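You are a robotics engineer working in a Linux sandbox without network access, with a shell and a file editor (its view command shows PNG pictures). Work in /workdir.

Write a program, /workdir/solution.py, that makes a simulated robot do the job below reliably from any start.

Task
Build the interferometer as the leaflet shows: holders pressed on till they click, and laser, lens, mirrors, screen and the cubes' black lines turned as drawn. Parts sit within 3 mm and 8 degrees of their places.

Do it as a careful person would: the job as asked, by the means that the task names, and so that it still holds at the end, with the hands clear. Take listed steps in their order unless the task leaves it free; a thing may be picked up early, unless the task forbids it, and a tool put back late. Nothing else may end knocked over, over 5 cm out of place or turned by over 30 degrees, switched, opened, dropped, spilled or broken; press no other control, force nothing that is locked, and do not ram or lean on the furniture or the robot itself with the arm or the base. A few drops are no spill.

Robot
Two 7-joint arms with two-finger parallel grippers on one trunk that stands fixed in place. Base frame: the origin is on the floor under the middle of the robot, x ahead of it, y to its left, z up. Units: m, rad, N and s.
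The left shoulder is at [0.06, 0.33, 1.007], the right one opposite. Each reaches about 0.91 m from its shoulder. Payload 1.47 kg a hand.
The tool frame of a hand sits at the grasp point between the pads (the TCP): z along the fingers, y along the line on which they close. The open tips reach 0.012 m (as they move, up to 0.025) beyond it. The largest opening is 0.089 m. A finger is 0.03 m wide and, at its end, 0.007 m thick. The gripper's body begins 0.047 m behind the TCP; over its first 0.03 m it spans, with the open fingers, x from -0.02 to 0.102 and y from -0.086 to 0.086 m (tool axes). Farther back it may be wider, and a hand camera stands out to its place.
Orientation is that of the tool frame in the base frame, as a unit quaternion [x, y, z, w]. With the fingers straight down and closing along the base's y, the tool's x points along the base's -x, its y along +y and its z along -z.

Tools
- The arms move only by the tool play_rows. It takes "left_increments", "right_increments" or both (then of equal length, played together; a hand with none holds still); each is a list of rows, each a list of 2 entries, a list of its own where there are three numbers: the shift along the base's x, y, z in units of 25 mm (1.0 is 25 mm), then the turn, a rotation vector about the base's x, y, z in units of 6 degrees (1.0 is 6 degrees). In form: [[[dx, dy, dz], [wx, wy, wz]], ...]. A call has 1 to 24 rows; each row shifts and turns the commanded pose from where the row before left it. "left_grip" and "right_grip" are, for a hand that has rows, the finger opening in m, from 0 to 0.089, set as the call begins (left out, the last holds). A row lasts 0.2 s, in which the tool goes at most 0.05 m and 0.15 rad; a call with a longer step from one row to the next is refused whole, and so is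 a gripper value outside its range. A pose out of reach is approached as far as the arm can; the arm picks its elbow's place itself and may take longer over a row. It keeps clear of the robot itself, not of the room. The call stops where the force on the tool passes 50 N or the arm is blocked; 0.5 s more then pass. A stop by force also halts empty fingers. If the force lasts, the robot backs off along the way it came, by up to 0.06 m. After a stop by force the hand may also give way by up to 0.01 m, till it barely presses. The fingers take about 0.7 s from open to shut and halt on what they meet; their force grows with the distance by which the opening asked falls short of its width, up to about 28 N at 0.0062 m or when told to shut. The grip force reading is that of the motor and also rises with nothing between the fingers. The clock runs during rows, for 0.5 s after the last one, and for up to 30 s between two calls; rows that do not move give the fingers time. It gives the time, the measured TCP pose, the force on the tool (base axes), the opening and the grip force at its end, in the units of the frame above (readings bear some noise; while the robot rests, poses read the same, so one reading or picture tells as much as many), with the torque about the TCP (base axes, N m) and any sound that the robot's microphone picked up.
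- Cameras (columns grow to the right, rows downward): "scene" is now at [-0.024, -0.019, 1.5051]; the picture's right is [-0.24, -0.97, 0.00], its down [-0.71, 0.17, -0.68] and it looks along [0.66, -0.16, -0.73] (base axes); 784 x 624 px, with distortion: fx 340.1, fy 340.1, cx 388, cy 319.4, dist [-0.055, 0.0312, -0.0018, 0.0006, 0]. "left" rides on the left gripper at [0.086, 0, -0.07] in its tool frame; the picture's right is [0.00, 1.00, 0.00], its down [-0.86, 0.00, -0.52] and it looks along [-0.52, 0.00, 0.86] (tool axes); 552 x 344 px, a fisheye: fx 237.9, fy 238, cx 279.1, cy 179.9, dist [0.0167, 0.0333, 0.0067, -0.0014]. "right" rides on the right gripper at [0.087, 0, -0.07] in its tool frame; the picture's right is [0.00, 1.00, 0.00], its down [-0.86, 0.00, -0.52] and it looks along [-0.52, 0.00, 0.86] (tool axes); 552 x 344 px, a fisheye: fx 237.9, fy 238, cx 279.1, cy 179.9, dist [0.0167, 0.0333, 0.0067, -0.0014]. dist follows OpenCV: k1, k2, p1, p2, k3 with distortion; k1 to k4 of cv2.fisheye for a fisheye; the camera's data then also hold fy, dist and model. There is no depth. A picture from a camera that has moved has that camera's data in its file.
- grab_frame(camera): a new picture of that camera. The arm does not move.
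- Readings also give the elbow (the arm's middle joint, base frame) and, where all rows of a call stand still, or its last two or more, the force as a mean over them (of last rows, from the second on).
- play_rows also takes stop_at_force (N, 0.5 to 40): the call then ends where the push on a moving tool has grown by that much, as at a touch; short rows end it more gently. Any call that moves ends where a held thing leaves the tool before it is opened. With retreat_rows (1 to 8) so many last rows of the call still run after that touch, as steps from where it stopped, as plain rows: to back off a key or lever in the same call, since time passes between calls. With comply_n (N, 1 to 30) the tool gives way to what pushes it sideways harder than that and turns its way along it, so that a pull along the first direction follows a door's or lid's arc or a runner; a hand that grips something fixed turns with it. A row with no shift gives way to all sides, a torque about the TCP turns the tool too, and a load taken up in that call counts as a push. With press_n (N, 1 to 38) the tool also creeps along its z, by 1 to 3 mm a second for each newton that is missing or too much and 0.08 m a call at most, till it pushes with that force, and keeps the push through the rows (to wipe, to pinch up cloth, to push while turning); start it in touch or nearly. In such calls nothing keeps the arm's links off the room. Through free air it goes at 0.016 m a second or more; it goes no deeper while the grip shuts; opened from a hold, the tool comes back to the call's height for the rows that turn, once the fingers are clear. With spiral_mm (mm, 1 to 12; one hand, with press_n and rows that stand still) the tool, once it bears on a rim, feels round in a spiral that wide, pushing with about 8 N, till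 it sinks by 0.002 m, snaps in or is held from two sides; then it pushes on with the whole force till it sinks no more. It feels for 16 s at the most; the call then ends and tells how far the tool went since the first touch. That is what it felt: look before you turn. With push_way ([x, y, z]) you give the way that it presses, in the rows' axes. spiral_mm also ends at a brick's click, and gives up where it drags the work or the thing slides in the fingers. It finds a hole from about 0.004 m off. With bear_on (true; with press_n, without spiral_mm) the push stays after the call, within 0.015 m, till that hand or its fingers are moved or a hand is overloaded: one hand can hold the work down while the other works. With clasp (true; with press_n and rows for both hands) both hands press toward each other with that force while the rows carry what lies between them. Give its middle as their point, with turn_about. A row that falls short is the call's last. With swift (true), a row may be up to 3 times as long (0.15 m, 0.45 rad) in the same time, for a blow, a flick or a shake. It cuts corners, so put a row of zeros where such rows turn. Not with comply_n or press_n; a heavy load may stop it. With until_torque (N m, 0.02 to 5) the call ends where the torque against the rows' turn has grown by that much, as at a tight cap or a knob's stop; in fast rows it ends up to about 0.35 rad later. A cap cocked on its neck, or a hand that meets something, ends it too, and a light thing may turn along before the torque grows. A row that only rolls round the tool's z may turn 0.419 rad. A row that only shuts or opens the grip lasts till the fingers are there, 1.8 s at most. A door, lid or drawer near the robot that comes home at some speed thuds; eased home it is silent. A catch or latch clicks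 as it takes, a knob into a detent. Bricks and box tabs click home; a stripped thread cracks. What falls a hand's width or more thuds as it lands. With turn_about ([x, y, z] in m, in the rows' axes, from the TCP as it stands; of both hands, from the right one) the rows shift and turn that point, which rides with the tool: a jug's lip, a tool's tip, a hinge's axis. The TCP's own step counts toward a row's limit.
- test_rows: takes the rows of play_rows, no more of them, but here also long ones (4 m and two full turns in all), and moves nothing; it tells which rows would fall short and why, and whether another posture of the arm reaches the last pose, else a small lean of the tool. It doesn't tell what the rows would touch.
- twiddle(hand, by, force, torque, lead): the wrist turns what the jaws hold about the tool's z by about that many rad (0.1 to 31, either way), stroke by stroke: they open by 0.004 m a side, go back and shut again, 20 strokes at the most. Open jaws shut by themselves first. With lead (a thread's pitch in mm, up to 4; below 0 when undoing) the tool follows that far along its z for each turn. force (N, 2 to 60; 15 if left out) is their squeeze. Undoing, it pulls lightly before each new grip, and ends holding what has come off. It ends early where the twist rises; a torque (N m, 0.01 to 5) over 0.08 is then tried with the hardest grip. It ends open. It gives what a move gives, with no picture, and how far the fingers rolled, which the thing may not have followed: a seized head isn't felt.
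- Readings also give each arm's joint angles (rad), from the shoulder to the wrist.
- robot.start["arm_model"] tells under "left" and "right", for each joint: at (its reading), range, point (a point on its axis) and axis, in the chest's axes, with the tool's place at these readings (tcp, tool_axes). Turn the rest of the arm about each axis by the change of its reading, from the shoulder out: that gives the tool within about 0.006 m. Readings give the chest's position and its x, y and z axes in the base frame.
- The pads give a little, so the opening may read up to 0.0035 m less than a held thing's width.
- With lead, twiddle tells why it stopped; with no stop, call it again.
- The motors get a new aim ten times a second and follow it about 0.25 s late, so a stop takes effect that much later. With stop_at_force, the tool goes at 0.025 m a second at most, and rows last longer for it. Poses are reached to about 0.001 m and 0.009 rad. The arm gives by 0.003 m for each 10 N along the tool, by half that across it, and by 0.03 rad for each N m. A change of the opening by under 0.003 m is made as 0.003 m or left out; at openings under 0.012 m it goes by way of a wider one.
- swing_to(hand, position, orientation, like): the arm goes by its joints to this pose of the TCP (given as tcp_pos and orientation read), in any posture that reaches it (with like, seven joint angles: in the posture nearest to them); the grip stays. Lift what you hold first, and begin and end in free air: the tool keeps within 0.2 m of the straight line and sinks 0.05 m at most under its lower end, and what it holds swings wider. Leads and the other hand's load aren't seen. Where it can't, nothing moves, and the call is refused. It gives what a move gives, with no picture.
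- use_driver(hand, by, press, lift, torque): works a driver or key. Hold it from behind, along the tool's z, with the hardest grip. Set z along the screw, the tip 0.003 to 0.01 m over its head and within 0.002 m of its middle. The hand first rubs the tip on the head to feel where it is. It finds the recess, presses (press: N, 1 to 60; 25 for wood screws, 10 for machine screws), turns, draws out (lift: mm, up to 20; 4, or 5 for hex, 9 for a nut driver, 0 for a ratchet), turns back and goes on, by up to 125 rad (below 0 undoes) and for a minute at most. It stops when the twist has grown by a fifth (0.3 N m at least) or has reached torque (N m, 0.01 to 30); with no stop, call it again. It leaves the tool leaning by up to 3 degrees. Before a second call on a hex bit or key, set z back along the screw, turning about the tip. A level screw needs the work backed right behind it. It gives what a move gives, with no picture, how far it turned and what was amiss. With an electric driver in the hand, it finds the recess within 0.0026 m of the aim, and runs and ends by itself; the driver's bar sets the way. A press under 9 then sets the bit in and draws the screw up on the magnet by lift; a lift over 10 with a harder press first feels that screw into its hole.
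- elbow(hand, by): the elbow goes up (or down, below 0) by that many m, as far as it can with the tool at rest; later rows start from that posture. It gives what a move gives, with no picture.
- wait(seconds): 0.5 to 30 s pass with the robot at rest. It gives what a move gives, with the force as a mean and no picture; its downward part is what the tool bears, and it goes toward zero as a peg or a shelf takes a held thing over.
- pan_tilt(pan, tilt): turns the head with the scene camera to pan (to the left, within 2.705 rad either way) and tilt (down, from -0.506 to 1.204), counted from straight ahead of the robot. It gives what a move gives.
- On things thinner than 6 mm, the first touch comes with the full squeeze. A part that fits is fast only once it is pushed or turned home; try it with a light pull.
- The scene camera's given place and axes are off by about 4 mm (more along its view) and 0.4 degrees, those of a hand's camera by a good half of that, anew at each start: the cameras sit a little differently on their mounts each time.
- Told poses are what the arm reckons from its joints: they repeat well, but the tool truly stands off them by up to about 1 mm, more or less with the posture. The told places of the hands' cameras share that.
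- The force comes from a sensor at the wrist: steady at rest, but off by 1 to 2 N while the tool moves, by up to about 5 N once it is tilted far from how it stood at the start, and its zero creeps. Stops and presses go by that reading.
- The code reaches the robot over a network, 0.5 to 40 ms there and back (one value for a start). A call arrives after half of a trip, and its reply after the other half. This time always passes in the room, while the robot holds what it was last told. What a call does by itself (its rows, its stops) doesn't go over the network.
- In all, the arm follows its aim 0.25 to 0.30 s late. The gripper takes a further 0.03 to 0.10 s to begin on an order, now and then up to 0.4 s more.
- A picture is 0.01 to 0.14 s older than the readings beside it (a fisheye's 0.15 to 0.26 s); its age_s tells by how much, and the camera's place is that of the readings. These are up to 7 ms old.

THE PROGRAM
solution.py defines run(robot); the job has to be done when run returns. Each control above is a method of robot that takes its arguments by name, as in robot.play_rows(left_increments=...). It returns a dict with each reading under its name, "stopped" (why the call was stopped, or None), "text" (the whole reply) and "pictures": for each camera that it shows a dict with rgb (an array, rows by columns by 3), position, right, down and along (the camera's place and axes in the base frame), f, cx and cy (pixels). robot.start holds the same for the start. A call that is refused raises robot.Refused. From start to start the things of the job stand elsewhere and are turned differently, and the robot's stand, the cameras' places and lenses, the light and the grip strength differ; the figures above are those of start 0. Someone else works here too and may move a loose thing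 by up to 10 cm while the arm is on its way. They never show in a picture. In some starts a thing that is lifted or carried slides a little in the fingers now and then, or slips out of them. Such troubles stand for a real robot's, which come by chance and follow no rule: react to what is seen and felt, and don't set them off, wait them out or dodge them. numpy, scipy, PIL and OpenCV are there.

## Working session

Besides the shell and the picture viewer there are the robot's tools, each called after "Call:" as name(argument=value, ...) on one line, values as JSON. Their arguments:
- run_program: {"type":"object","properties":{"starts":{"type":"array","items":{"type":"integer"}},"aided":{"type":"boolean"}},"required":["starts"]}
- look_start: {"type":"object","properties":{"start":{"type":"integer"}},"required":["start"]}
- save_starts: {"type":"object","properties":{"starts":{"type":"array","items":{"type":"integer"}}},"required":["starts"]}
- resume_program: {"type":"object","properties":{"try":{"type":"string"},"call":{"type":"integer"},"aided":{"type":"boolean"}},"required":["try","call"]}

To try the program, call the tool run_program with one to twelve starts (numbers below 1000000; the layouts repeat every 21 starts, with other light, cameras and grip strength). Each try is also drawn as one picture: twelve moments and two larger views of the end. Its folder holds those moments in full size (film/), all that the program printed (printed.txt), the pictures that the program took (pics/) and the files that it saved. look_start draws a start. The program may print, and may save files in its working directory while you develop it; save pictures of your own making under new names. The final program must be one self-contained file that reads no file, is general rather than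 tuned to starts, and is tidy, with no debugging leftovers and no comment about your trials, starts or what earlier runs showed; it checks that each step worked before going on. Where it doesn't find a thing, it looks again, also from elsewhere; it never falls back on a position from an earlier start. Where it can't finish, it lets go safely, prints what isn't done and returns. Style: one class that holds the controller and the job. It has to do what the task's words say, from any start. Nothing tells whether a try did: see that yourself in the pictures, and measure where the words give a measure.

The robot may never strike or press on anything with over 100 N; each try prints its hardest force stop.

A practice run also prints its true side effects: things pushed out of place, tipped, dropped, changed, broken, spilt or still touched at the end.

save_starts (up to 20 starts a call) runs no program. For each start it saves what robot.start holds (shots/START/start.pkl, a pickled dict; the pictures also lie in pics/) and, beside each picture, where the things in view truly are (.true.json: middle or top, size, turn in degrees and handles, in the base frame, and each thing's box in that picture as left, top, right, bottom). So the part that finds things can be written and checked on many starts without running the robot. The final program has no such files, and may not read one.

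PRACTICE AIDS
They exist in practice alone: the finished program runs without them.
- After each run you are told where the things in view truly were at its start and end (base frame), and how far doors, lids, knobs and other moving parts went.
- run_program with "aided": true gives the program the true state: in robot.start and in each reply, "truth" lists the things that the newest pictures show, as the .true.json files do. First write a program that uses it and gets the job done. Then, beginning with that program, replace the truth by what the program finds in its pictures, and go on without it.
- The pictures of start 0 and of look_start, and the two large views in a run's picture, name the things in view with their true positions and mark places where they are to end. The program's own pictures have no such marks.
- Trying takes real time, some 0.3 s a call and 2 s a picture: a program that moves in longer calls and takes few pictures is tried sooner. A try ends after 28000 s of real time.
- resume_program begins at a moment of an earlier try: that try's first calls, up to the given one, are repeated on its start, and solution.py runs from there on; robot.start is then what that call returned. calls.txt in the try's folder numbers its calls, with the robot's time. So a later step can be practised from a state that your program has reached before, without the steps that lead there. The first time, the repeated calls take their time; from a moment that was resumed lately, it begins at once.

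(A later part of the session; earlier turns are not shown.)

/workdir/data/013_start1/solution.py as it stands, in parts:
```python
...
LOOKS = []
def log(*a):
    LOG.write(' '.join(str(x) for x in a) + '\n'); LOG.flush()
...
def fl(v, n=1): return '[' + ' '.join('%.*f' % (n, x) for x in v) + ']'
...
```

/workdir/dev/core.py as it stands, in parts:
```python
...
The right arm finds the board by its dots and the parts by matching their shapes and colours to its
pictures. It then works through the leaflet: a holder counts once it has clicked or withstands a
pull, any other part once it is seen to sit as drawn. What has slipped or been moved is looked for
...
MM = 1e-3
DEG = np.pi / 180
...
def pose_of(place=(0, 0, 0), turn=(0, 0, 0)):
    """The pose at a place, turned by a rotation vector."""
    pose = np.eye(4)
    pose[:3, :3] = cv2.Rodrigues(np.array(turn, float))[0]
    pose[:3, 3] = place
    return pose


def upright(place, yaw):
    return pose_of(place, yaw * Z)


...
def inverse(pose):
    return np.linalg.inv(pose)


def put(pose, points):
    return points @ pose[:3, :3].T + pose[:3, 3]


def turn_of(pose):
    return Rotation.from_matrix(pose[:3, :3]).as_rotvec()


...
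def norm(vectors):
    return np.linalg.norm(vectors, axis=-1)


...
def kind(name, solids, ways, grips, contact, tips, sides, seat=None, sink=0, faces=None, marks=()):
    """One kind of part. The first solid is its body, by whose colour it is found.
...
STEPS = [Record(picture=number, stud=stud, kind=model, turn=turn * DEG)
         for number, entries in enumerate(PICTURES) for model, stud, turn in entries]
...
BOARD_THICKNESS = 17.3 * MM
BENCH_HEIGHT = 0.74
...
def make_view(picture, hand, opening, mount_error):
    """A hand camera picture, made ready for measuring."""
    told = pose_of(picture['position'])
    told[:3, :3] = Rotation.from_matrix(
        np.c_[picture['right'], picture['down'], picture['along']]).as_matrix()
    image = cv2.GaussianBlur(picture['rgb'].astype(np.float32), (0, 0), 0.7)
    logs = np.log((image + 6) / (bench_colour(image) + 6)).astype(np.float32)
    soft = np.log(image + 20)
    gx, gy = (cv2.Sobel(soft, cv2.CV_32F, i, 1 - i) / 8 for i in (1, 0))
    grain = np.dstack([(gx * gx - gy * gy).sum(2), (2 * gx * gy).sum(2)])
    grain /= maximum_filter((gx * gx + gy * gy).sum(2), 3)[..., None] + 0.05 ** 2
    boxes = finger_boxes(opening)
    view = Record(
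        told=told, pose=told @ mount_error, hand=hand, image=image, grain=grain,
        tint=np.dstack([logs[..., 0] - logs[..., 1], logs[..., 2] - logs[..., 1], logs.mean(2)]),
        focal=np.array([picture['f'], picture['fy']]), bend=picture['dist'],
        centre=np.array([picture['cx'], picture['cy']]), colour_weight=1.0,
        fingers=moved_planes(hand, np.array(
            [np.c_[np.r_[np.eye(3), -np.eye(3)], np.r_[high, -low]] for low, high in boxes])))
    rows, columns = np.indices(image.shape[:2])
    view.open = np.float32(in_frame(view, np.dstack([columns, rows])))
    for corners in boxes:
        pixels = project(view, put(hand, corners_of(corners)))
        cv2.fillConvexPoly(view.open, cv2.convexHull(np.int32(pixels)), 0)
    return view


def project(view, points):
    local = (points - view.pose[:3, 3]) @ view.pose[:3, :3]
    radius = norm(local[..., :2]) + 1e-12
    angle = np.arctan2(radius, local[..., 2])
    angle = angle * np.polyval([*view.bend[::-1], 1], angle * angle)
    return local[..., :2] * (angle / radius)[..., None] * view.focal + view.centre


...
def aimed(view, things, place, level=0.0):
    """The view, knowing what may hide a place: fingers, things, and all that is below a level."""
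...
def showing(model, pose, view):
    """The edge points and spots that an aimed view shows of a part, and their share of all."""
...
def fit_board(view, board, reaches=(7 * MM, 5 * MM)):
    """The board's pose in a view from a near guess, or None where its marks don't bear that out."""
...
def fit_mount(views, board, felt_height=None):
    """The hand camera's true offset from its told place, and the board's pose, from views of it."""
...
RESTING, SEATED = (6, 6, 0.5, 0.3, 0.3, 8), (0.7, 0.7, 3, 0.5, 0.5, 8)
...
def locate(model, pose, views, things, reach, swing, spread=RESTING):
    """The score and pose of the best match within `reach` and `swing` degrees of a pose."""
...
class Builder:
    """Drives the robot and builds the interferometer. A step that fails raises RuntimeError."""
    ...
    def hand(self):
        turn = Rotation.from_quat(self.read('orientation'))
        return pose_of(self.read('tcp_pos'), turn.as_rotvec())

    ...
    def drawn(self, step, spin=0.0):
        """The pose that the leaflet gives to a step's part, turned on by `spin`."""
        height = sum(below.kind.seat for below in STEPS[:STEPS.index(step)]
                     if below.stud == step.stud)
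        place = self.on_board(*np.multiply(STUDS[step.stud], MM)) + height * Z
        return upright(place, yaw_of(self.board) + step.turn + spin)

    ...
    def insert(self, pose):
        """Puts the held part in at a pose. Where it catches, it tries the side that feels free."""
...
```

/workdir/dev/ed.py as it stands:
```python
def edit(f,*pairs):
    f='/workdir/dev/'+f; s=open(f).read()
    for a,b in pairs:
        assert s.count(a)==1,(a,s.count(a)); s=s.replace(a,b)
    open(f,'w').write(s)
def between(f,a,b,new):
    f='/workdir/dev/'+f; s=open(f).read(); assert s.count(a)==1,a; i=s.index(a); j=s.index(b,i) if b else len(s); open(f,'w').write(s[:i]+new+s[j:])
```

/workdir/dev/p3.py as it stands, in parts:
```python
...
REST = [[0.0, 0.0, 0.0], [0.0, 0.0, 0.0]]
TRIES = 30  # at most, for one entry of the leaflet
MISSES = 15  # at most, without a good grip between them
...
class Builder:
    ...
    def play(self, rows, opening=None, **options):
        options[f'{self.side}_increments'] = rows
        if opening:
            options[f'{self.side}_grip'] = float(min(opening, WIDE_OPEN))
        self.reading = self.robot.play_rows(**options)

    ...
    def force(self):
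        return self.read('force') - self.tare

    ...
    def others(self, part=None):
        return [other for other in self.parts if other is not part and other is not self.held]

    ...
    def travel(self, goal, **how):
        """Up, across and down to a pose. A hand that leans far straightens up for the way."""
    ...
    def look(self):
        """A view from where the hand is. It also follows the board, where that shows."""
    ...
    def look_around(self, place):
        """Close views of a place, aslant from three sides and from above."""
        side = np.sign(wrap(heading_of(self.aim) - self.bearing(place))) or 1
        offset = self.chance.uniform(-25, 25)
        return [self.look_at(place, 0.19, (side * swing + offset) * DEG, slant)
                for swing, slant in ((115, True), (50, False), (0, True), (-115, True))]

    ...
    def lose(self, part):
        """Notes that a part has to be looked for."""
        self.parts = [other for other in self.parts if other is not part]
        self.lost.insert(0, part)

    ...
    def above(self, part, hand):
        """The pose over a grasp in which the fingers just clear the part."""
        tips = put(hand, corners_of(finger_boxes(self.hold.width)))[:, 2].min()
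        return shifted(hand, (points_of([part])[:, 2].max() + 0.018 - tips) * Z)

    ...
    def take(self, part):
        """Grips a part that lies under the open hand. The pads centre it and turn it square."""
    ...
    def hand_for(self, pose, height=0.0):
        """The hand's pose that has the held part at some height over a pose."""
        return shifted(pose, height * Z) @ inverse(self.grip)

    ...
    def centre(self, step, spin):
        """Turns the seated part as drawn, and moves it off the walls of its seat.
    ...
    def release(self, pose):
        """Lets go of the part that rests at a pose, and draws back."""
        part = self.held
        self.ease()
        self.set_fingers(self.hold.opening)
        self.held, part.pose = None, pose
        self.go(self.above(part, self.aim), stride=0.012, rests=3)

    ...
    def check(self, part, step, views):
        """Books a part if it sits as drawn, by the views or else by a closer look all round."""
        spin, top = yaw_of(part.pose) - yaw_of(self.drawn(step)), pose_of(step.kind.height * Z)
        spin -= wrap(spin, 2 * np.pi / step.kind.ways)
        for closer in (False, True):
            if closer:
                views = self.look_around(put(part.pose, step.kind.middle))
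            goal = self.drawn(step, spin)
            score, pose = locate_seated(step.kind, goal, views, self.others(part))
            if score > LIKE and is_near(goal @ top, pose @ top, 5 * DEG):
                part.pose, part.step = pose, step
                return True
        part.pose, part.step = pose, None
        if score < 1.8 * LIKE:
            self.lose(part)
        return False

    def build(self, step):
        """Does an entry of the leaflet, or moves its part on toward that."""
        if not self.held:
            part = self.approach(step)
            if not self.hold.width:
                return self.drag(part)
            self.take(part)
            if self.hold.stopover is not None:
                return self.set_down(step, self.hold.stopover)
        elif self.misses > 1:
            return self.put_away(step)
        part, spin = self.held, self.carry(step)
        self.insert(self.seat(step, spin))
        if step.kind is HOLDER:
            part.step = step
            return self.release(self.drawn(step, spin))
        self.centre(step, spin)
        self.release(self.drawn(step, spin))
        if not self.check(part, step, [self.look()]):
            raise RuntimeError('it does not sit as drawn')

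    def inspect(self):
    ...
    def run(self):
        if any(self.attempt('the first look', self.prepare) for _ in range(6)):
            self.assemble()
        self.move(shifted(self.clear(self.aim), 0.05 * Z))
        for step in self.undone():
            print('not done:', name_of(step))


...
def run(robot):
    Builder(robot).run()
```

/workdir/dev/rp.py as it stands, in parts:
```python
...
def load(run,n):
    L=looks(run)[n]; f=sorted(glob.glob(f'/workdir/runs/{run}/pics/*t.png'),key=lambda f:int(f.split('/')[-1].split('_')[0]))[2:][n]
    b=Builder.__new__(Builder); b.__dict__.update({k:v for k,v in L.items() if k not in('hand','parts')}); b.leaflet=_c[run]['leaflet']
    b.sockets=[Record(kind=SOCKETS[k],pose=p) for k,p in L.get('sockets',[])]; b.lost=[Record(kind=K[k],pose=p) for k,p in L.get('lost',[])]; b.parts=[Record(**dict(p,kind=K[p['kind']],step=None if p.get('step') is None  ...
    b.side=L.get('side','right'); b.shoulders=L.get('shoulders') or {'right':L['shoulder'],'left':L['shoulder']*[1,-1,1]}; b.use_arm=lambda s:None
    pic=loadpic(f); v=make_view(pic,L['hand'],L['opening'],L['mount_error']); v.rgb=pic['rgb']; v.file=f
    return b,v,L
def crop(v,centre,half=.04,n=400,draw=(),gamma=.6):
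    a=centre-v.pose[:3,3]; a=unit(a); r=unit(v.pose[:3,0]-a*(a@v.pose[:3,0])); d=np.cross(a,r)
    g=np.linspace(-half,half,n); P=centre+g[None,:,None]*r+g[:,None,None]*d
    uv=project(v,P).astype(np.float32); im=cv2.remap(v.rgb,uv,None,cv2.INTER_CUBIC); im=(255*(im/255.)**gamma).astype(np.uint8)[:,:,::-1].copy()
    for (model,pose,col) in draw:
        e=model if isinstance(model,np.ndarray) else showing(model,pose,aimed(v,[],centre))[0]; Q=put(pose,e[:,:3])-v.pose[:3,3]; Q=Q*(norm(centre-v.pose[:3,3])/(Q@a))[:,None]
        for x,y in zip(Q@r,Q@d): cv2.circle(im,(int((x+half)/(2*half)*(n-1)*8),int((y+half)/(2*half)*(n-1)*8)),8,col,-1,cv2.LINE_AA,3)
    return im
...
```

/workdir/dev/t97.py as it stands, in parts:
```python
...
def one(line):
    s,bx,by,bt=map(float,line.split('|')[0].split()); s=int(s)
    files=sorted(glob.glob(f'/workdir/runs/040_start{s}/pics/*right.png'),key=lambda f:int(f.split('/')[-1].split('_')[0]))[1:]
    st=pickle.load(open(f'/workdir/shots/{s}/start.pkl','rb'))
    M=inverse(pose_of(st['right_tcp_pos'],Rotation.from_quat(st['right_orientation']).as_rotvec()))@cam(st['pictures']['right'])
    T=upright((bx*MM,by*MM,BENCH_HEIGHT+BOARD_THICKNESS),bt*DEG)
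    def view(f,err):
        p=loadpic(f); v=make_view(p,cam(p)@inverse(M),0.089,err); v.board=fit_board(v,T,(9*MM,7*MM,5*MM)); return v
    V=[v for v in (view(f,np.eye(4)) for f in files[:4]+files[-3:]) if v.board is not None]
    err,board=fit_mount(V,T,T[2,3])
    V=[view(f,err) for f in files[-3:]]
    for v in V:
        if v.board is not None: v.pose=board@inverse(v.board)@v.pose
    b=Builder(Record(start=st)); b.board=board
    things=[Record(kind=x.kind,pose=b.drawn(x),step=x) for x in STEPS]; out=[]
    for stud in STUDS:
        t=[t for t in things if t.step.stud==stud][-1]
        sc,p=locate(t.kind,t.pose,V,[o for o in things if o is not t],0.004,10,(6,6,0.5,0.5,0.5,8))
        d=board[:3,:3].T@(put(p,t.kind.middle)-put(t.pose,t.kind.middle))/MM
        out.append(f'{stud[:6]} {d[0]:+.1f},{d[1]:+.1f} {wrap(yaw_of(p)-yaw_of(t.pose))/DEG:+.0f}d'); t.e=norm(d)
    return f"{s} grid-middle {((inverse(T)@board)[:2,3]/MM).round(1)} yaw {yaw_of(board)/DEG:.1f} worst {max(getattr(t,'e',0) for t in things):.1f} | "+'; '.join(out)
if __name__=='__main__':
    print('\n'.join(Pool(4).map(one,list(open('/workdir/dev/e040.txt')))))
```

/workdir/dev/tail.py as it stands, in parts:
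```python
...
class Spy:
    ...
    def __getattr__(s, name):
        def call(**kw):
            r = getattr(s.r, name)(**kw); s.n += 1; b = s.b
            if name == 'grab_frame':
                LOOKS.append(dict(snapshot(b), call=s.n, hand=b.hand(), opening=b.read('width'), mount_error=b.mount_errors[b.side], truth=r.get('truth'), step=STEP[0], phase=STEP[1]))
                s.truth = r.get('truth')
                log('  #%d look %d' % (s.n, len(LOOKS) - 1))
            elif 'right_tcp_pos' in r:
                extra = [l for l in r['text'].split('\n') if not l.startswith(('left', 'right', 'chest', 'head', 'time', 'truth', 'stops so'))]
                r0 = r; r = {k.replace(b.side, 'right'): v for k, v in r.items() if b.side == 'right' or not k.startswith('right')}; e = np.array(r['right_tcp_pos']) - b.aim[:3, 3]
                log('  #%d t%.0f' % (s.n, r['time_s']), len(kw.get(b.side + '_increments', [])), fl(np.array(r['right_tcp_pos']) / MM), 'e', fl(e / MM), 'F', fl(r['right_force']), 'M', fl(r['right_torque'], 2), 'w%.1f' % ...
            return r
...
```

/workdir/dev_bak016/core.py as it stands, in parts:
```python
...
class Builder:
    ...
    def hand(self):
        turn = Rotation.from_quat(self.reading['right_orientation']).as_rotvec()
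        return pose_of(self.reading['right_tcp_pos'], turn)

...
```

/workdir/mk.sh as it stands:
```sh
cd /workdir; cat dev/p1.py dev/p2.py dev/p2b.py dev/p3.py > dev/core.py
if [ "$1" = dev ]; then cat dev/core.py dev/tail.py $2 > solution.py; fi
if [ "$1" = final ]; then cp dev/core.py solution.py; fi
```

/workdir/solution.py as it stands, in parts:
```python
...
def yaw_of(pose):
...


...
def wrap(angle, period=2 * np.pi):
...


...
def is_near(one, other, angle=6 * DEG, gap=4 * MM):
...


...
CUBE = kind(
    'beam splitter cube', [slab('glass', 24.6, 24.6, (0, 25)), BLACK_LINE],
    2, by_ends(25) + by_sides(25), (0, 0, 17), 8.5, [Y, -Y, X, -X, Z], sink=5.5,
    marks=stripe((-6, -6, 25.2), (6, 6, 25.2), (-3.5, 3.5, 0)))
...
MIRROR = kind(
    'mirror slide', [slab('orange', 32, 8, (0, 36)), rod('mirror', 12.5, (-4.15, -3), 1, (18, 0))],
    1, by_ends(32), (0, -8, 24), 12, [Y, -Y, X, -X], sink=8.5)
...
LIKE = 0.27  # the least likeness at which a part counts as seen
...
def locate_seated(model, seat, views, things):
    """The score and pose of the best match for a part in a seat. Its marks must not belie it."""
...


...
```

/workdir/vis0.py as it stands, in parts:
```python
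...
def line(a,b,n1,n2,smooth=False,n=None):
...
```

```bash
cd /workdir && cp solution.py dev/final040.py && cat > dev/t98.py <<'E'
import sys,glob,json,pickle,numpy as np
sys.path.insert(0,'/workdir/dev')
from core import *
from PIL import Image
from multiprocessing import Pool
def loadpic(f):
    p=json.load(open(f[:-4]+'.json')); p['rgb']=np.array(Image.open(f).convert('RGB')); return p
def cam(p):
    T=pose_of(p['position']); T[:3,:3]=Rotation.from_matrix(np.c_[p['right'],p['down'],p['along']]).as_matrix(); return T
def setup(line,run='040'):
    s,bx,by,bt=map(float,line.split('|')[0].split()); s=int(s)
    files=sorted(glob.glob(f'/workdir/runs/{run}_start{s}/pics/*right.png'),key=lambda f:int(f.split('/')[-1].split('_')[0]))[1:]
    st=pickle.load(open(f'/workdir/shots/{s}/start.pkl','rb'))
    M=inverse(pose_of(st['right_tcp_pos'],Rotation.from_quat(st['right_orientation']).as_rotvec()))@cam(st['pictures']['right'])
    T=upright((bx*MM,by*MM,BENCH_HEIGHT+BOARD_THICKNESS),bt*DEG)
    def view(f,err,w=0.089):
        p=loadpic(f); v=make_view(p,cam(p)@inverse(M),w,err); v.board=fit_board(v,T,(9*MM,7*MM,5*MM)); v.name=f.split('/')[-1][:3]; v.rgb=p['rgb']; return v
    V=[v for v in (view(f,np.eye(4)) for f in files[:4]) if v.board is not None]
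    err,board=fit_mount(V,T,T[2,3])
    b=Builder(Record(start=st)); b.board=board
    return s,b,files,lambda f,w=0.089:view(f,err,w)
def one(line):
    s,b,files,view=setup(line); out=[f'--- {s}']
    V=[view(f,0.045) for f in files[-26:-3]]+[view(f) for f in files[-3:]]
    board=b.board
    for step in STEPS[-6:]:
        row=[]
        for v in V:
            b.board=v.board if v.board is not None else board
            g=b.drawn(step); m=put(g,step.kind.middle); h=v.hand[:3,3]-m
            if not (norm(h[:2])<0.03 and h[2]<0.09) and not any(v is u for u in V[-3:]): continue
            things=[Record(kind=x.kind,pose=b.drawn(x),step=x) for x in STEPS[:STEPS.index(step)]]
            sc,p=locate(step.kind,g,[v],things,0.004,10,RESTING)
            if sc<0.4: continue
            d=(put(inverse(g)@p,step.kind.middle)-step.kind.middle)/MM
            row.append(f'{v.name}{"" if v.board is not None else "?"}: {d[0]:+.1f},{d[1]:+.1f},{d[2]:+.1f} ({sc:.2f})')
        out.append(f'{step.stud:12s} '+' | '.join(row))
    return '\n'.join(out)
if __name__=='__main__':
    print('\n'.join(Pool(4).map(one,list(open('/workdir/dev/e040.txt')))))
E
python3 dev/t98.py; cat dev/tail.py; cat dev/h_mir.py
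```

```text
--- 104
second cube  299: +0.1,-0.0,+0.0 (0.75) | 375: +0.5,+0.3,-0.0 (0.63) | 378: -0.0,+0.0,-0.0 (0.69) | 380: +0.2,-0.0,+0.0 (0.71)
first cube   313: -0.2,+0.2,-0.0 (0.71) | 375: +0.1,+0.3,+0.1 (0.60) | 378: -0.6,+0.0,-0.1 (0.73) | 380: -0.9,-0.6,-0.0 (0.60)
laser        328: +1.4,-1.1,-0.5 (0.73) | 375: +0.6,-1.3,-0.1 (0.70) | 378: +0.4,-1.3,-0.1 (0.57) | 380: +0.7,-1.9,-0.1 (0.46)
screen       342: +0.3,+0.3,-0.1 (0.68) | 380: +0.4,+0.3,-0.0 (0.83)
far mirror   356: +0.2,-1.6,-0.1 (0.52) | 375: +0.5,-0.7,-0.1 (0.68) | 378: +0.2,-0.5,-0.2 (0.76) | 380: +0.3,-0.5,-0.0 (0.82)
near mirror  372: -0.3,+2.1,-0.1 (0.79) | 375: -1.4,+3.4,-0.1 (0.62) | 378: -0.4,+2.6,-0.0 (0.69) | 380: +0.2,+3.0,-0.1 (0.65)
--- 111
second cube  318: -0.7,-2.7,+0.0 (0.75) | 406: +1.1,-2.2,-0.0 (0.60) | 408: +0.4,-2.5,-0.0 (0.68) | 410: +0.3,-3.0,+0.1 (0.70)
first cube   332: +0.6,-0.2,-0.0 (0.74) | 406: +0.7,-0.2,+0.0 (0.62) | 408: +0.3,-0.2,-0.1 (0.73) | 410: +0.3,-0.4,-0.0 (0.67)
laser        346: +1.0,-0.1,-0.3 (0.76) | 406: +0.5,-0.2,+0.0 (0.72) | 408: +0.5,-0.1,-0.1 (0.56) | 410: -0.3,-0.6,-0.1 (0.49)
screen       362: +0.4,-0.6,-0.0 (0.67) | 410: +0.7,+0.0,-0.1 (0.78)
far mirror   381: -0.1,-0.5,-0.2 (0.64) | 383: +0.1,-0.9,-0.1 (0.66) | 387: -1.0,-1.1,-0.1 (0.68) | 389: -0.3,+0.7,+0.1 (0.71) | 406: +0.0,-0.7,-0.1 (0.64) | 408: -0.2,-0.5,-0.2 (0.75) | 410: -0.0,-0.6,-0.0 (0.77)
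near mirror  403: -0.1,+0.6,-0.1 (0.82) | 406: -0.8,+1.1,-0.2 (0.68) | 408: -0.5,+0.8,-0.1 (0.70) | 410: -0.0,+0.8,-0.1 (0.56)
--- 112
second cube  500: +1.7,-1.2,+0.0 (0.57) | 502: +0.6,-1.6,+0.1 (0.58) | 504: +0.5,-2.2,+0.0 (0.66)
first cube   500: +0.2,+0.2,+0.2 (0.54) | 502: +0.0,+0.3,+0.0 (0.55) | 504: -0.2,+0.2,-0.0 (0.52)
laser        413: +0.7,+0.3,-0.4 (0.73) | 500: +0.7,-0.1,-0.1 (0.70) | 502: +1.0,+0.1,-0.1 (0.52) | 504: -0.5,-0.2,-0.1 (0.47)
screen       441: +1.0,+0.0,-0.1 (0.71) | 504: +0.9,+0.1,+0.0 (0.86)
far mirror   453: -1.1,+2.6,-0.1 (0.70) | 455: -0.5,+2.6,+0.1 (0.58) | 460: -1.0,+2.7,-0.1 (0.70) | 465: -1.3,+3.1,+0.0 (0.74) | 469: -3.4,-6.5,+0.0 (0.56) | 473: -1.4,+3.1,+0.2 (0.74) | 479: -1.3,+3.0,-0.0 (0.82) | 500: -0.9,+2.5,-0.1 (0.71) | 502: -1.0,+2.8,-0.0 (0.75) | 504: -1.5,+2.7,-0.0 (0.73)
near mirror  497: +0.2,-0.2,-0.1 (0.77) | 500: -0.1,+0.4,-0.1 (0.61) | 502: +0.0,+0.1,-0.2 (0.70) | 504: +0.2,-0.0,-0.1 (0.72)
--- 113
second cube  359: -0.2,-0.4,-0.1 (0.72) | 447: -0.1,-0.1,-0.0 (0.61) | 449: -0.7,-0.4,+0.1 (0.68) | 451: -0.4,-0.3,+0.0 (0.77)
first cube   373: -0.6,-0.2,+0.2 (0.72) | 447: -0.2,-0.1,+0.1 (0.62) | 449: -0.7,-0.3,+0.0 (0.69) | 451: -0.6,-0.3,+0.0 (0.60)
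laser        388: -0.4,+1.2,-0.1 (0.61) | 447: +0.3,+0.9,+0.1 (0.60) | 449: -0.1,+1.0,-0.1 (0.55) | 451: +0.7,+0.3,-0.0 (0.50)
screen       411: +1.0,-0.9,+0.0 (0.70) | 451: +1.5,-0.3,-0.1 (0.81)
far mirror   426: -0.1,-1.3,-0.1 (0.53) | 447: -0.3,-0.4,-0.1 (0.67) | 449: -0.3,-0.3,-0.2 (0.76) | 451: -0.5,-0.4,+0.0 (0.68)
near mirror  443: +0.3,+0.8,-0.1 (0.78) | 447: -0.2,+1.4,-0.1 (0.66) | 449: +0.2,+0.6,-0.1 (0.64) | 451: +0.5,+1.2,-0.1 (0.66)
--- 114
second cube  312: -0.4,+0.1,+0.1 (0.77) | 394: -0.1,+0.0,+0.0 (0.60) | 396: -0.5,-0.2,-0.0 (0.68) | 399: -0.2,-0.1,+0.0 (0.70)
first cube   325: +0.0,+1.8,+0.3 (0.76) | 394: +0.8,+2.1,+0.1 (0.55) | 396: -0.3,+2.1,-0.0 (0.64) | 399: -0.4,+1.2,+0.0 (0.67)
laser        338: +0.2,+0.2,-0.5 (0.73) | 394: -0.2,-0.3,+0.0 (0.67) | 396: -0.3,-0.3,-0.1 (0.55) | 399: -1.0,-0.3,-0.1 (0.52)
screen       352: +0.3,-0.1,+0.0 (0.73) | 399: +0.8,-0.4,+0.0 (0.61)
far mirror   367: +0.8,+2.5,-0.1 (0.66) | 369: +1.0,+2.1,+0.1 (0.82) | 373: +0.3,+1.9,-0.1 (0.72) | 375: +0.3,+2.4,-0.1 (0.71) | 394: +1.1,+2.1,-0.1 (0.72) | 396: +0.8,+2.3,-0.1 (0.75) | 399: +0.5,+2.2,-0.0 (0.78)
near mirror  391: -0.2,-0.2,-0.1 (0.76) | 394: -0.8,+0.4,-0.1 (0.65) | 396: -0.5,-0.2,-0.1 (0.73) | 399: +0.2,+0.4,-0.2 (0.70)
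--- 115
second cube  294: -0.4,-0.1,+0.2 (0.76) | 368: -0.1,+0.0,-0.0 (0.61) | 370: -0.3,-0.1,+0.0 (0.67) | 372: -0.5,-0.6,-0.1 (0.70)
first cube   306: +0.7,+0.1,-0.2 (0.66) | 368: +0.5,+0.4,+0.2 (0.59) | 370: +0.3,+0.1,-0.0 (0.65) | 372: +0.3,-0.0,+0.0 (0.62)
laser        320: +0.1,-0.7,-0.4 (0.71) | 368: -0.1,-0.8,-0.1 (0.69) | 370: -0.3,-0.9,-0.2 (0.55) | 372: -0.9,-1.1,-0.1 (0.48)
screen       335: +0.4,+1.8,-0.1 (0.74) | 372: +0.9,-0.4,-0.0 (0.76)
far mirror   351: +0.3,+2.1,-0.2 (0.69) | 368: +0.3,+1.8,-0.1 (0.71) | 370: +0.3,+2.0,-0.1 (0.71) | 372: -0.4,+1.8,+0.0 (0.78)
near mirror  365: +0.4,+0.5,+0.1 (0.78) | 368: +0.1,+0.7,-0.1 (0.63) | 370: +0.1,+0.7,-0.1 (0.70) | 372: +0.4,+0.7,-0.1 (0.68)
--- 116
second cube  310: -0.1,-0.5,-0.1 (0.73) | 408: +0.0,-0.1,+0.0 (0.61) | 410: -0.3,-0.4,+0.0 (0.71) | 412: -0.2,-0.4,-0.1 (0.75)
first cube   324: +0.6,-0.2,+0.1 (0.66) | 408: +0.8,-0.1,+0.0 (0.62) | 410: +0.2,-0.3,+0.0 (0.71) | 412: +0.1,-0.7,-0.0 (0.65)
laser        343: +0.7,-0.1,-0.3 (0.79) | 408: +1.1,-0.2,+0.0 (0.69) | 410: +1.0,-0.1,-0.1 (0.57) | 412: +2.2,-0.3,-0.0 (0.46)
screen       358: +0.2,-0.1,-0.0 (0.74) | 412: +0.4,-0.4,-0.1 (0.69)
far mirror   377: -0.2,+0.4,-0.1 (0.64) | 379: +0.1,+0.1,-0.0 (0.79) | 383: -0.6,-0.5,-0.1 (0.71) | 385: -0.1,+0.0,-0.1 (0.62) | 408: +0.3,-0.4,-0.1 (0.63) | 410: -0.3,-0.2,-0.2 (0.75) | 412: -1.2,-0.1,-0.0 (0.77)
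near mirror  405: -0.2,+0.1,-0.1 (0.79) | 408: -0.5,+0.6,-0.1 (0.66) | 410: -0.3,+0.6,-0.1 (0.69) | 412: -0.2,+0.4,-0.1 (0.70)
--- 117
second cube  338: -0.0,-0.8,-0.1 (0.74) | 415: +0.3,-0.3,+0.0 (0.60) | 417: -0.1,-0.5,+0.0 (0.63) | 419: -0.0,-0.7,+0.0 (0.70)
first cube   350: +0.3,-0.5,-0.1 (0.63) | 415: +0.1,-0.5,+0.1 (0.60) | 417: -0.1,-0.4,-0.1 (0.62) | 419: -0.2,-0.4,+0.0 (0.59)
laser        368: -0.5,-0.4,-0.1 (0.73) | 415: -0.3,+0.3,+0.1 (0.68) | 417: -0.0,+0.4,-0.0 (0.57) | 419: +0.5,-0.1,-0.1 (0.46)
screen       382: +0.1,+0.3,+0.0 (0.68) | 419: +0.5,+0.4,-0.0 (0.83)
far mirror   397: +0.7,-0.5,-0.2 (0.66) | 415: +0.6,-0.3,-0.1 (0.64) | 417: +0.6,-0.2,-0.1 (0.77) | 419: +0.6,-0.4,-0.0 (0.82)
near mirror  411: +0.2,-0.2,-0.2 (0.80) | 415: -0.4,+0.6,-0.1 (0.60) | 417: +0.1,+0.0,-0.2 (0.72) | 419: +0.3,+0.1,-0.1 (0.70)
--- 118
second cube  330: -0.3,-0.3,-0.0 (0.71) | 406: +0.0,+0.3,-0.0 (0.60) | 408: -0.3,-0.0,+0.0 (0.63) | 410: -0.4,-0.1,-0.1 (0.72)
first cube   344: +0.7,-0.3,-0.0 (0.75) | 406: +0.7,-0.1,+0.2 (0.60) | 408: +0.2,-0.2,+0.1 (0.66) | 410: +0.5,-0.2,+0.0 (0.65)
laser        358: +0.0,+0.3,-0.1 (0.69) | 406: +0.1,-0.0,-0.1 (0.72) | 408: -0.4,+0.2,-0.0 (0.53) | 410: -0.1,+0.3,-0.1 (0.51)
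screen       374: +0.5,-0.4,-0.2 (0.63) | 410: +0.7,-0.1,-0.1 (0.87)
far mirror   388: +0.1,-0.8,-0.2 (0.62) | 406: -0.0,-0.3,-0.1 (0.66) | 408: -0.1,-0.3,-0.2 (0.74) | 410: -0.9,-0.3,-0.1 (0.78)
near mirror  403: -0.1,+0.5,-0.1 (0.80) | 406: -0.5,+1.3,-0.1 (0.63) | 408: -0.3,+0.8,-0.2 (0.68) | 410: -0.2,+1.1,-0.1 (0.65)
--- 119
second cube  752: -0.3,-0.2,-0.0 (0.67) | 844: -0.0,+0.5,+0.0 (0.62) | 846: -0.3,+0.2,+0.0 (0.63) | 848: -0.1,+0.1,+0.1 (0.69)
first cube   766: -0.2,+0.2,-0.2 (0.68) | 844: -0.1,+0.4,+0.1 (0.58) | 846: -0.6,+0.0,-0.0 (0.64) | 848: -0.3,-0.0,+0.0 (0.59)
laser        788: +0.6,-0.2,-0.4 (0.73) | 844: +0.0,-0.7,-0.0 (0.67) | 846: +0.4,-0.5,-0.1 (0.57) | 848: -0.1,-0.4,-0.1 (0.47)
screen       801: -0.1,+0.4,-0.2 (0.68) | 848: +0.6,+0.2,-0.1 (0.84)
far mirror   822: +0.2,-0.4,-0.3 (0.59) | 844: +0.1,+0.0,-0.1 (0.63) | 846: +0.1,+0.1,-0.2 (0.73) | 848: -0.0,+0.0,-0.1 (0.77)
near mirror  841: -0.2,+0.7,-0.1 (0.80) | 844: -0.8,+1.2,-0.1 (0.65) | 846: -0.7,+0.8,-0.1 (0.73) | 848: -0.3,+1.2,-0.1 (0.73)


# ---- development tail
import pickle, time, os, traceback
from copy import deepcopy
LOG = open('log.txt', 'w')
LOOKS = []
def log(*a):
    LOG.write(' '.join(str(x) for x in a) + '\n'); LOG.flush()
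def fmt(p): return '(%.1f %.1f %.1f | %.1f %.1f %.1f)' % (*p[:3, 3] / MM, *turn_of(p) / DEG)
def fl(v, n=1): return '[' + ' '.join('%.*f' % (n, x) for x in v) + ']'
def snapshot(b):
    d = {k: deepcopy(v) for k, v in vars(b).items() if k not in ('robot', 'reading', 'parts', 'held', 'leaflet', 'sockets', 'lost') and not callable(v)}
    d['parts'] = [dict(vars(p), kind=p.kind.name, held=p is b.held, step=None if p.step is None else STEPS.index(p.step)) for p in b.parts]
    d['sockets'] = [(next(n for n in SOCKETS if SOCKETS[n] is s.kind), s.pose) for s in b.sockets]
    d['lost'] = [(p.kind.name, p.pose) for p in b.lost]
    return d
class Spy:
    def __init__(s, robot): s.r = robot; s.start = robot.start; s.Refused = robot.Refused; s.n = 0; s.truth = None
    def __getattr__(s, name):
        def call(**kw):
            r = getattr(s.r, name)(**kw); s.n += 1; b = s.b
            if name == 'grab_frame':
                LOOKS.append(dict(snapshot(b), call=s.n, hand=b.hand(), opening=b.read('width'), mount_error=b.mount_errors[b.side], truth=r.get('truth'), step=STEP[0], phase=STEP[1]))
                s.truth = r.get('truth')
                log('  #%d look %d' % (s.n, len(LOOKS) - 1))
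            elif 'right_tcp_pos' in r:
                extra = [l for l in r['text'].split('\n') if not l.startswith(('left', 'right', 'chest', 'head', 'time', 'truth', 'stops so'))]
                r0 = r; r = {k.replace(b.side, 'right'): v for k, v in r.items() if b.side == 'right' or not k.startswith('right')}; e = np.array(r['right_tcp_pos']) - b.aim[:3, 3]
                log('  #%d t%.0f' % (s.n, r['time_s']), len(kw.get(b.side + '_increments', [])), fl(np.array(r['right_tcp_pos']) / MM), 'e', fl(e / MM), 'F', fl(r['right_force']), 'M', fl(r['right_torque'], 2), 'w%.1f' % (r['right_width'] / MM), 'T' if 'stop_at_force' in kw else '', 'Q', fl(np.degrees(r['right_joint angles']), 0), ' '.join(extra).replace('(right hand): the force on the tool changed by as much as was asked', 'TOUCH').split('; the commanded')[0][:200], 'SNAP' if 'snap' in r['text'] else '', 'THUD' if 'thud' in r['text'] else '', 'LEFT' if b.side == 'left' else ''); r = r0
            return r
        return call
STEP = ['', '']
_locate = locate
def locate(model, pose, views, *a, **k):
    s, p = _locate(model, pose, views, *a, **k)
    if STEP[1] not in ('survey', 'find'): log('    locate', model.name, '%.2f' % s, fmt(inverse(pose) @ p))
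    return s, p
def traced(name):
    f = getattr(Builder, name)
    def g(self, *a, **k):
        if name == 'build': STEP[0] = a[0].kind.name + '@' + a[0].stud; log('==', STEP[0])
        elif name == 'inspect': STEP[0] = 'inspect'; log('== inspect')
        elif name not in ('measure_grip', 'set_board', 'match_anyhow'): log('-', name); STEP[1] = name
        grip, board = self.grip, self.board
        try: r = f(self, *a, **k)
        except RuntimeError as e:
            if name in ('build', 'calibrate', 'inspect', 'put_away'): log('!!', STEP, e)
            raise
        if name == 'measure_grip': log('    grip change', fl(turn_of(self.grip @ inverse(grip)) / DEG), 'contact', fl((put(self.grip, self.held.kind.contact) - put(grip, self.held.kind.contact)) / MM))
        if name == 'set_board' and board is not None: log('    board', fmt(inverse(board) @ self.board))
        if name == 'approach': log('    plan lean %.0f width %.1f cost %.1f' % (np.degrees(np.arccos(-(settled(r) @ self.hold.hand)[2, 2])), self.hold.width / MM, self.hold.cost), '' if self.hold.stopover is None else 'STOPOVER %s w%.0f %s up %s' % (self.side, self.hold.width / MM, fl(self.hold.stopover[:3, 3] / MM, 0), fl(self.hold.stopover[2, :3], 1)))
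        if name == 'calibrate': log('    mount', fmt(self.mount_errors['right']), 'board', fmt(self.board))
        if name == 'survey': log('    parts', len(self.parts))
        if name == 'match_anyhow': log('    anyhow %.2f' % r[0], '' if r[1] is None else 'at %s up %s' % (fl(put(r[1], a[0].middle) / MM, 0), fl(r[1][2, :3], 2)))
        if name == 'find':
            STEP[1] = 'approach'; p = self.parts[-1]
            log('    found', 'NOTHING' if self.missing(a[0].kind) else 'at %s up %s' % (fl(put(p.pose, p.kind.middle) / MM, 0), fl(p.pose[2, :3], 2)))
        return r
    setattr(Builder, name, g)
for _n in 'build approach take drag carry insert centre release check measure_grip set_board calibrate survey recover find match_anyhow set_down put_away inspect'.split():
    traced(_n)
def run(robot):
    spy = Spy(robot); b = spy.b = Builder(spy); t = time.time()
    try: harness(b) if 'harness' in globals() else b.run()
    except Exception: log(traceback.format_exc()); print(traceback.format_exc()[-200:])
    pickle.dump(dict(looks=LOOKS, leaflet=b.leaflet), open('looks.pkl', 'wb'))
    print('real %.0f s, cpu %.0f s, calls %d' % (time.time() - t, time.process_time(), spy.n))

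def restore(b):
    D = pickle.loads(STATE); L = D['look']; K = {k.name: k for k in KINDS}
    b.__dict__.update({k: v for k, v in L.items() if k in vars(b) and k != 'parts'}); b.leaflet = D['leaflet']
    b.sockets = [Record(kind=SOCKETS[k], pose=p) for k, p in L['sockets']]; b.lost = []
    b.parts = [Record(**dict(p, kind=K[p['kind']], step=None if p['step'] is None else STEPS[p['step']])) for p in L['parts']]
    b.held = next((p for p in b.parts if p.held), None)
def harness(b):
    restore(b); step = b.undone()[0]; part = b.held
    spin = b.carry(step); mount = b.stack(step.stud)[-1]; g = b.drawn(step, spin); v = g[:3, 1]
    def state():
        view = b.look(); out = []
        for name in ('kinematic mount', 'mirror slide'):
            t = min((t for t in b.robot.truth if t['name'] == name), key=lambda t: norm(np.array(t['centre'][:2]) - g[:2, 3]))
            out.append('%s %.1f' % (t['tilt'], (np.array(t['centre']) - g[:3, 3]) @ v / MM))
        return view, ' / '.join(out)
    for way in TRIALS:
        b.go_exactly(b.hand_for(g, 0.014), stride=0.01); b.move(b.aim, rests=3); b.tare = b.read('force'); s0 = state()[1]
        b.insert(g); f0 = b.force(); off0 = (b.hand() - b.hand_for(g))[:3, 3]; s1 = state()[1]; h = b.short_of(g)
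        for dy, dz in way: b.go(shifted(b.hand_for(g, h + dz * MM), dy * MM * v), stride=0.006, rests=3)
        f = b.force(); off = (b.hand() - b.hand_for(g))[:3, 3]; s2 = state()[1]
        b.set_fingers(b.hold.opening); view, s3 = state()
        b.go(shifted(b.aim, 0.04 * Z), stride=0.012, rests=3); view, s4 = state()
        pose = locate_seated(MIRROR, g, [view], [mount])[1]
        log('TRUTH', way, 'before', s0, '| in', fl([off0 @ v / MM, off0[2] / MM]), fl([f0 @ v, f0[2]]), s1, '| centred', fl([off @ v / MM, off[2] / MM]), fl([f @ v, f[2]]), s2, '| open', s3, '| up', s4, 'seen %.1f' % ((pose - g)[:3, 3] @ v / MM))
        b.go_exactly(pose @ b.hold.hand, stride=0.01)
        b.grip = b.first_grip = inverse(b.hand()) @ pose
        b.set_fingers(b.hold.width - 0.01)
        b.go(shifted(b.hand_for(g, 0.001), -1.0 * MM * v), stride=0.006, rests=3)
        b.go(shifted(b.aim, 0.03 * Z)); b.hover(g)
TRIALS = [[(0, 0)], [(-1.5, 0)], [(-2, 0.5), (0, 0.5)], [(0, 1)], [(-1, 1)], [(-3, 0)], [(0, 0)], [(-1.5, 0)], [(-2, 0.5), (0, 0.5)], [(0, 1)], [(-1, 1)], [(1.5, 0)]]
```

```bash
cd /workdir && cat > dev/t99.py <<'E'
import sys; sys.path.insert(0,'/workdir/dev')
from t98 import *
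from PIL import ImageDraw
L={int(l.split()[0]):l for l in open('/workdir/dev/e040.txt')}
cases=[(104,'372',-1),(112,'479',-2),(114,'367',-2),(114,'391',-1),(111,'318',-6),(114,'325',-5),(114,'312',-6),(111,'332',-5)]
im=Image.new('RGB',(1600,800))
for i,(s,n,k) in enumerate(cases):
    s,b,files,view=setup(L[s]); v=view([f for f in files if '/'+n+'_' in f][0],0.045); step=STEPS[k]
    b.board=v.board; g=b.drawn(step); c=project(v,put(g,step.kind.middle*[1,1,0.5])); x0,y0=int(c[0]-50),int(c[1]-50)
    t=Image.fromarray(v.rgb).crop((x0,y0,x0+100,y0+100)).resize((400,400),Image.BICUBIC); d=ImageDraw.Draw(t)
    base=[x for x in STEPS if x.stud==step.stud][1]
    things=[Record(kind=x.kind,pose=b.drawn(x),step=x) for x in STEPS[:7]+[step]]
    sc,p=locate(base.kind,b.drawn(base),[v],things,0.003,10,(6,6,0.3,2,2,8))
    e=(put(inverse(b.drawn(base))@p,base.kind.seat*Z)-base.kind.seat*Z)/MM
    for x in (step,base):
        for px in (project(v,put(b.drawn(x),showing(x.kind,b.drawn(x),aimed(v,[],g[:3,3]))[0][:,:3]))-[x0,y0]+0.5)*4: d.ellipse([*(px-1),*(px+1)],fill='lime')
    d.text((4,4),f'{s} {n} post {e.round(1)} tilt {(turn_of(inverse(b.drawn(base))@p)/DEG).round(1)}',fill='yellow'); im.paste(t,(i%4*400,i//4*400))
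im.save('/workdir/v/off040.png')
E
python3 dev/t99.py; grep -h TRUTH runs/03[0-9]*/log.txt | grep -i before | head -30
```

```text
TRUTH [(0, 0)] before 2 9.2 / 2 1.5 | in [0.2 -0.4] [-0.3 -0.2] 2 9.3 / 1 1.5 | centred [-0.0 -0.8] [-0.2 0.4] 2 9.9 / 2 0.7 | open 2 9.3 / 2 2.1 | up 2 9.3 / 2 2.1 seen 2.9
TRUTH [(-1.5, 0)] before 1 7.1 / 3 -1.3 | in [0.0 1.8] [0.2 0.7] 1 8.5 / 3 0.1 | centred [-1.1 1.6] [0.3 0.5] 1 7.9 / 3 -1.3 | open 1 8.5 / 1 -0.7 | up 1 8.5 / 1 -0.7 seen -1.5
TRUTH [(-2, 0.5), (0, 0.5)] before 1 8.5 / 2 0.7 | in [0.2 -0.8] [0.2 1.0] 2 9.9 / 2 0.7 | centred [-0.1 -0.4] [0.0 0.1] 1 9.3 / 1 0.7 | open 1 9.3 / 1 1.5 | up 1 9.3 / 1 1.5 seen 1.5
TRUTH [(0, 1)] before 1 8.5 / 0 0.1 | in [0.2 -0.9] [-0.6 0.4] 0 8.5 / 0 0.7 | centred [0.5 0.2] [-0.5 -0.4] 1 9.3 / 0 0.7 | open 0 8.5 / 0 -0.1 | up 0 8.5 / 0 -0.1 seen -0.5
TRUTH [(-1, 1)] before 2 9.3 / 1 1.5 | in [-0.1 -1.5] [0.2 0.5] 2 9.3 / 1 1.3 | centred [-0.7 -0.7] [-0.0 -0.1] 1 9.3 / 1 0.1 | open 2 9.9 / 2 1.5 | up 2 9.9 / 2 1.5 seen 2.2
TRUTH [(-3, 0)] before 2 9.3 / 3 1.5 | in [-0.1 0.0] [0.1 0.5] 2 9.3 / 3 1.5 | centred [-2.5 0.2] [1.2 0.4] 1 8.5 / 3 -1.5 | open 0 9.3 / 0 0.7 | up 0 9.3 / 0 0.7 seen 0.6
TRUTH [(0, 0)] before 2 9.3 / 0 0.7 | in [0.7 -0.7] [-0.1 0.5] 1 9.3 / 0 0.7 | centred [-0.2 -1.0] [0.1 0.1] 1 8.5 / 0 0.7 | open 2 9.3 / 2 1.5 | up 2 9.3 / 2 1.5 seen 2.7
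TRUTH [(-1.5, 0)] before 1 8.5 / 3 0.7 | in [0.2 0.8] [0.1 0.5] 1 9.3 / 3 0.7 | centred [-1.9 0.9] [0.6 -0.2] 0 8.5 / 3 -1.5 | open 0 8.5 / 0 -0.1 | up 0 8.5 / 0 -0.1 seen 0.0
TRUTH [(-2, 0.5), (0, 0.5)] before 2 9.3 / 1 0.7 | in [0.1 -0.8] [-0.2 0.6] 2 9.9 / 1 1.3 | centred [-0.2 -0.2] [0.1 0.0] 1 9.3 / 1 0.7 | open 0 8.5 / 0 -0.7 | up 0 8.5 / 0 -0.7 seen 2.1
```

View /workdir/v/off040.png

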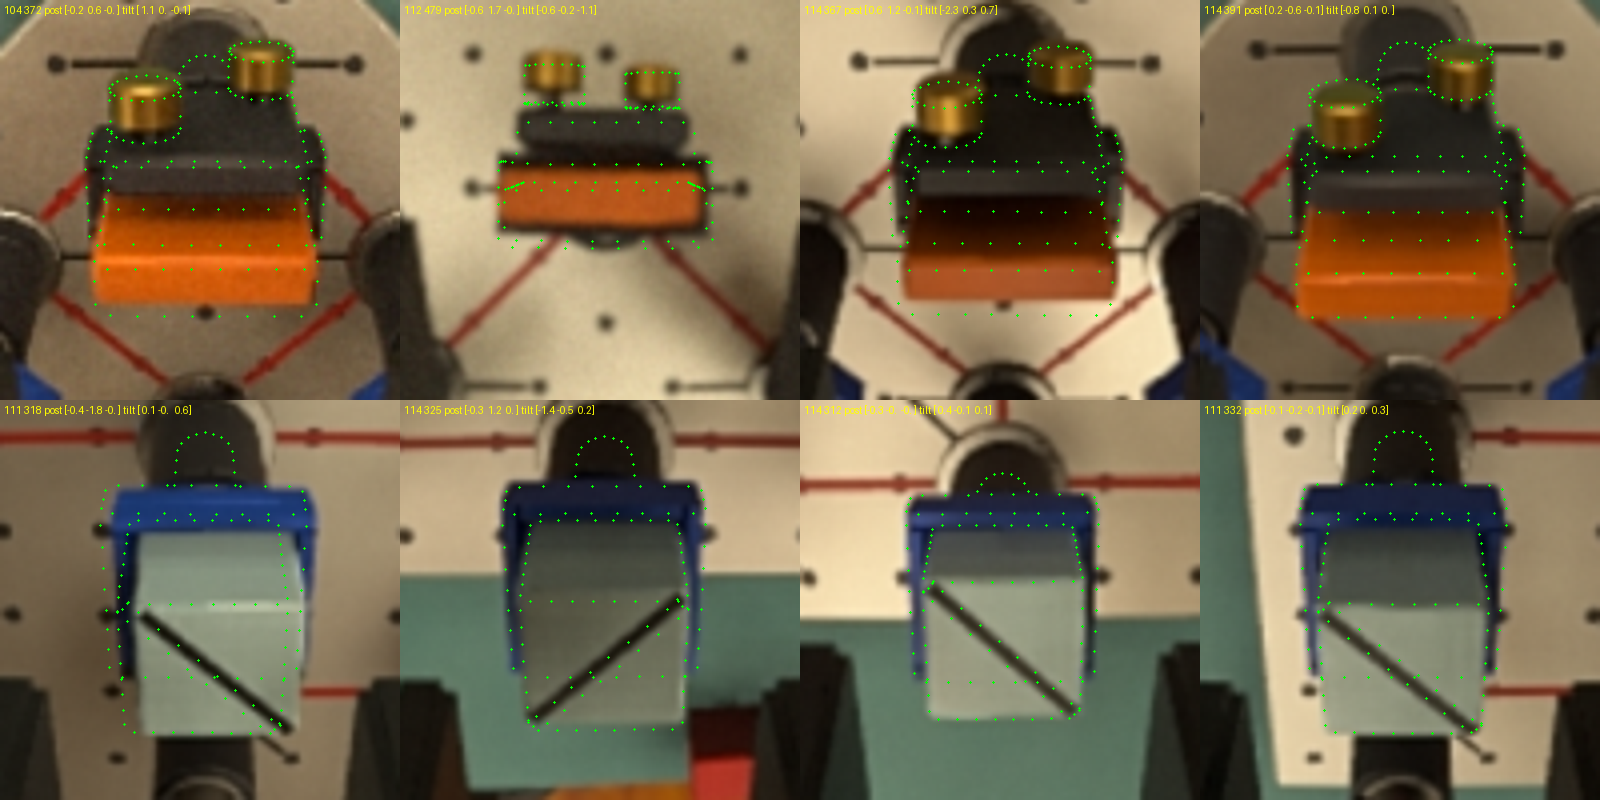

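```bash
cd /workdir && python3 - <<'E'
import sys; sys.path.insert(0,'dev')
from ed import *
edit('p3.py',
('''        spin, top = yaw_of(part.pose) - yaw_of(self.drawn(step)), pose_of(step.kind.height * Z)
        spin -= wrap(spin, 2 * np.pi / step.kind.ways)
        for closer in (False, True):
            if closer:
                views = self.look_around(put(part.pose, step.kind.middle))
            goal = self.drawn(step, spin)
            score, pose = locate_seated(step.kind, goal, views, self.others(part))
            if score > LIKE and is_near(goal @ top, pose @ top, 5 * DEG):
                part.pose, part.step = pose, step
                return True
        part.pose, part.step = pose, None
        if score < 1.8 * LIKE:
            self.lose(part)
        return False
''','''        model, top = step.kind, pose_of(step.kind.height * Z)
        spin = yaw_of(part.pose) - yaw_of(self.drawn(step))
        spin -= wrap(spin, 2 * np.pi / model.ways)
        for closer in (False, True):
            if closer:
                views = self.look_around(put(part.pose, model.middle))
            goal = self.drawn(step, spin)
            score, pose = locate_seated(model, goal, views, self.others(part))
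            is_down = score > LIKE and is_near(goal @ top, pose @ top, 5 * DEG)
            if is_down and not model.seat:  # with its height known, its place shows more exactly
                pose = locate(model, goal, views, self.others(part), TOLERANCE, 0)[1]
            if is_down and norm((pose - goal)[:2, 3]) < TOLERANCE:
                part.pose, part.step = pose, step
                return True
        part.pose, part.step = pose, None
        if score < 1.8 * LIKE:
            self.lose(part)
        return False

    def leave(self, step, spin):
        """Lets go of the seated part and checks it.

        A post may tip within its holder's play. The top part is then gripped again and set right.
        """
        part = self.held
        for again in (False, True, True):
            if again:
                part.step = None
                self.travel(self.above(part, part.pose @ self.hold.hand), opening=self.hold.opening)
                self.take(part)
            self.centre(step, spin)
            self.release(self.drawn(step, spin))
            if not self.check(part, step, [self.look()]):
                raise RuntimeError('it does not sit as drawn')
            if step.kind.seat or norm((part.pose - self.drawn(step))[:2, 3]) < 0.6 * TOLERANCE:
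                break
'''),
('''            return self.release(self.drawn(step, spin))
        self.centre(step, spin)
        self.release(self.drawn(step, spin))
        if not self.check(part, step, [self.look()]):
            raise RuntimeError('it does not sit as drawn')
''','''            return self.release(self.drawn(step, spin))
        return self.leave(step, spin)
'''),
('''TRIES = 30 ''','''TOLERANCE = 3 * MM
TRIES = 30 '''))
E
cat > dev/h_nudge.py <<'E'

def leave(self, step, spin):
    part = self.held; n = 1 if step.kind.seat else 4 if step.kind in (CUBE, MIRROR) else 2
    if getattr(step, 'tried', 0): n = 1
    step.tried = 1
    for again in range(n):
        if again:
            part.step = None
            self.travel(self.above(part, part.pose @ self.hold.hand), opening=self.hold.opening)
            self.take(part)
        self.centre(step, spin); g = self.drawn(step, spin)
        pre = g[:3, :3].T @ (self.hand() - self.hand_for(g))[:3, 3] / MM; f = g[:3, :3].T @ self.force()
        self.release(g); n0 = len(LOOKS)
        ok = self.check(part, step, [self.look()]); g = self.drawn(step, spin)
        if not step.kind.seat:
            log('NUDGE', step.kind.name.split()[0], again, ok, 'looks', len(LOOKS) - n0, 'off', fl((inverse(g) @ part.pose)[:2, 3] / MM), 'pre', fl(pre), 'F', fl(f), 'closing', fl(self.hold.hand[:2, 1], 0))
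        if not ok: raise RuntimeError('it does not sit as drawn')
Builder.leave = leave
def harness(b):
    b.run()
    for p in b.parts:
        if p.step and not p.kind.seat: log('END', p.step.stud, fl((inverse(b.drawn(p.step)) @ p.pose)[:2, 3] / MM))
E
sh mk.sh dev dev/h_nudge.py && python3 dev/lint.py && python3 -m py_compile solution.py
```

```text
unused globals []
unknown attrs set() unused set()
long lines []
```

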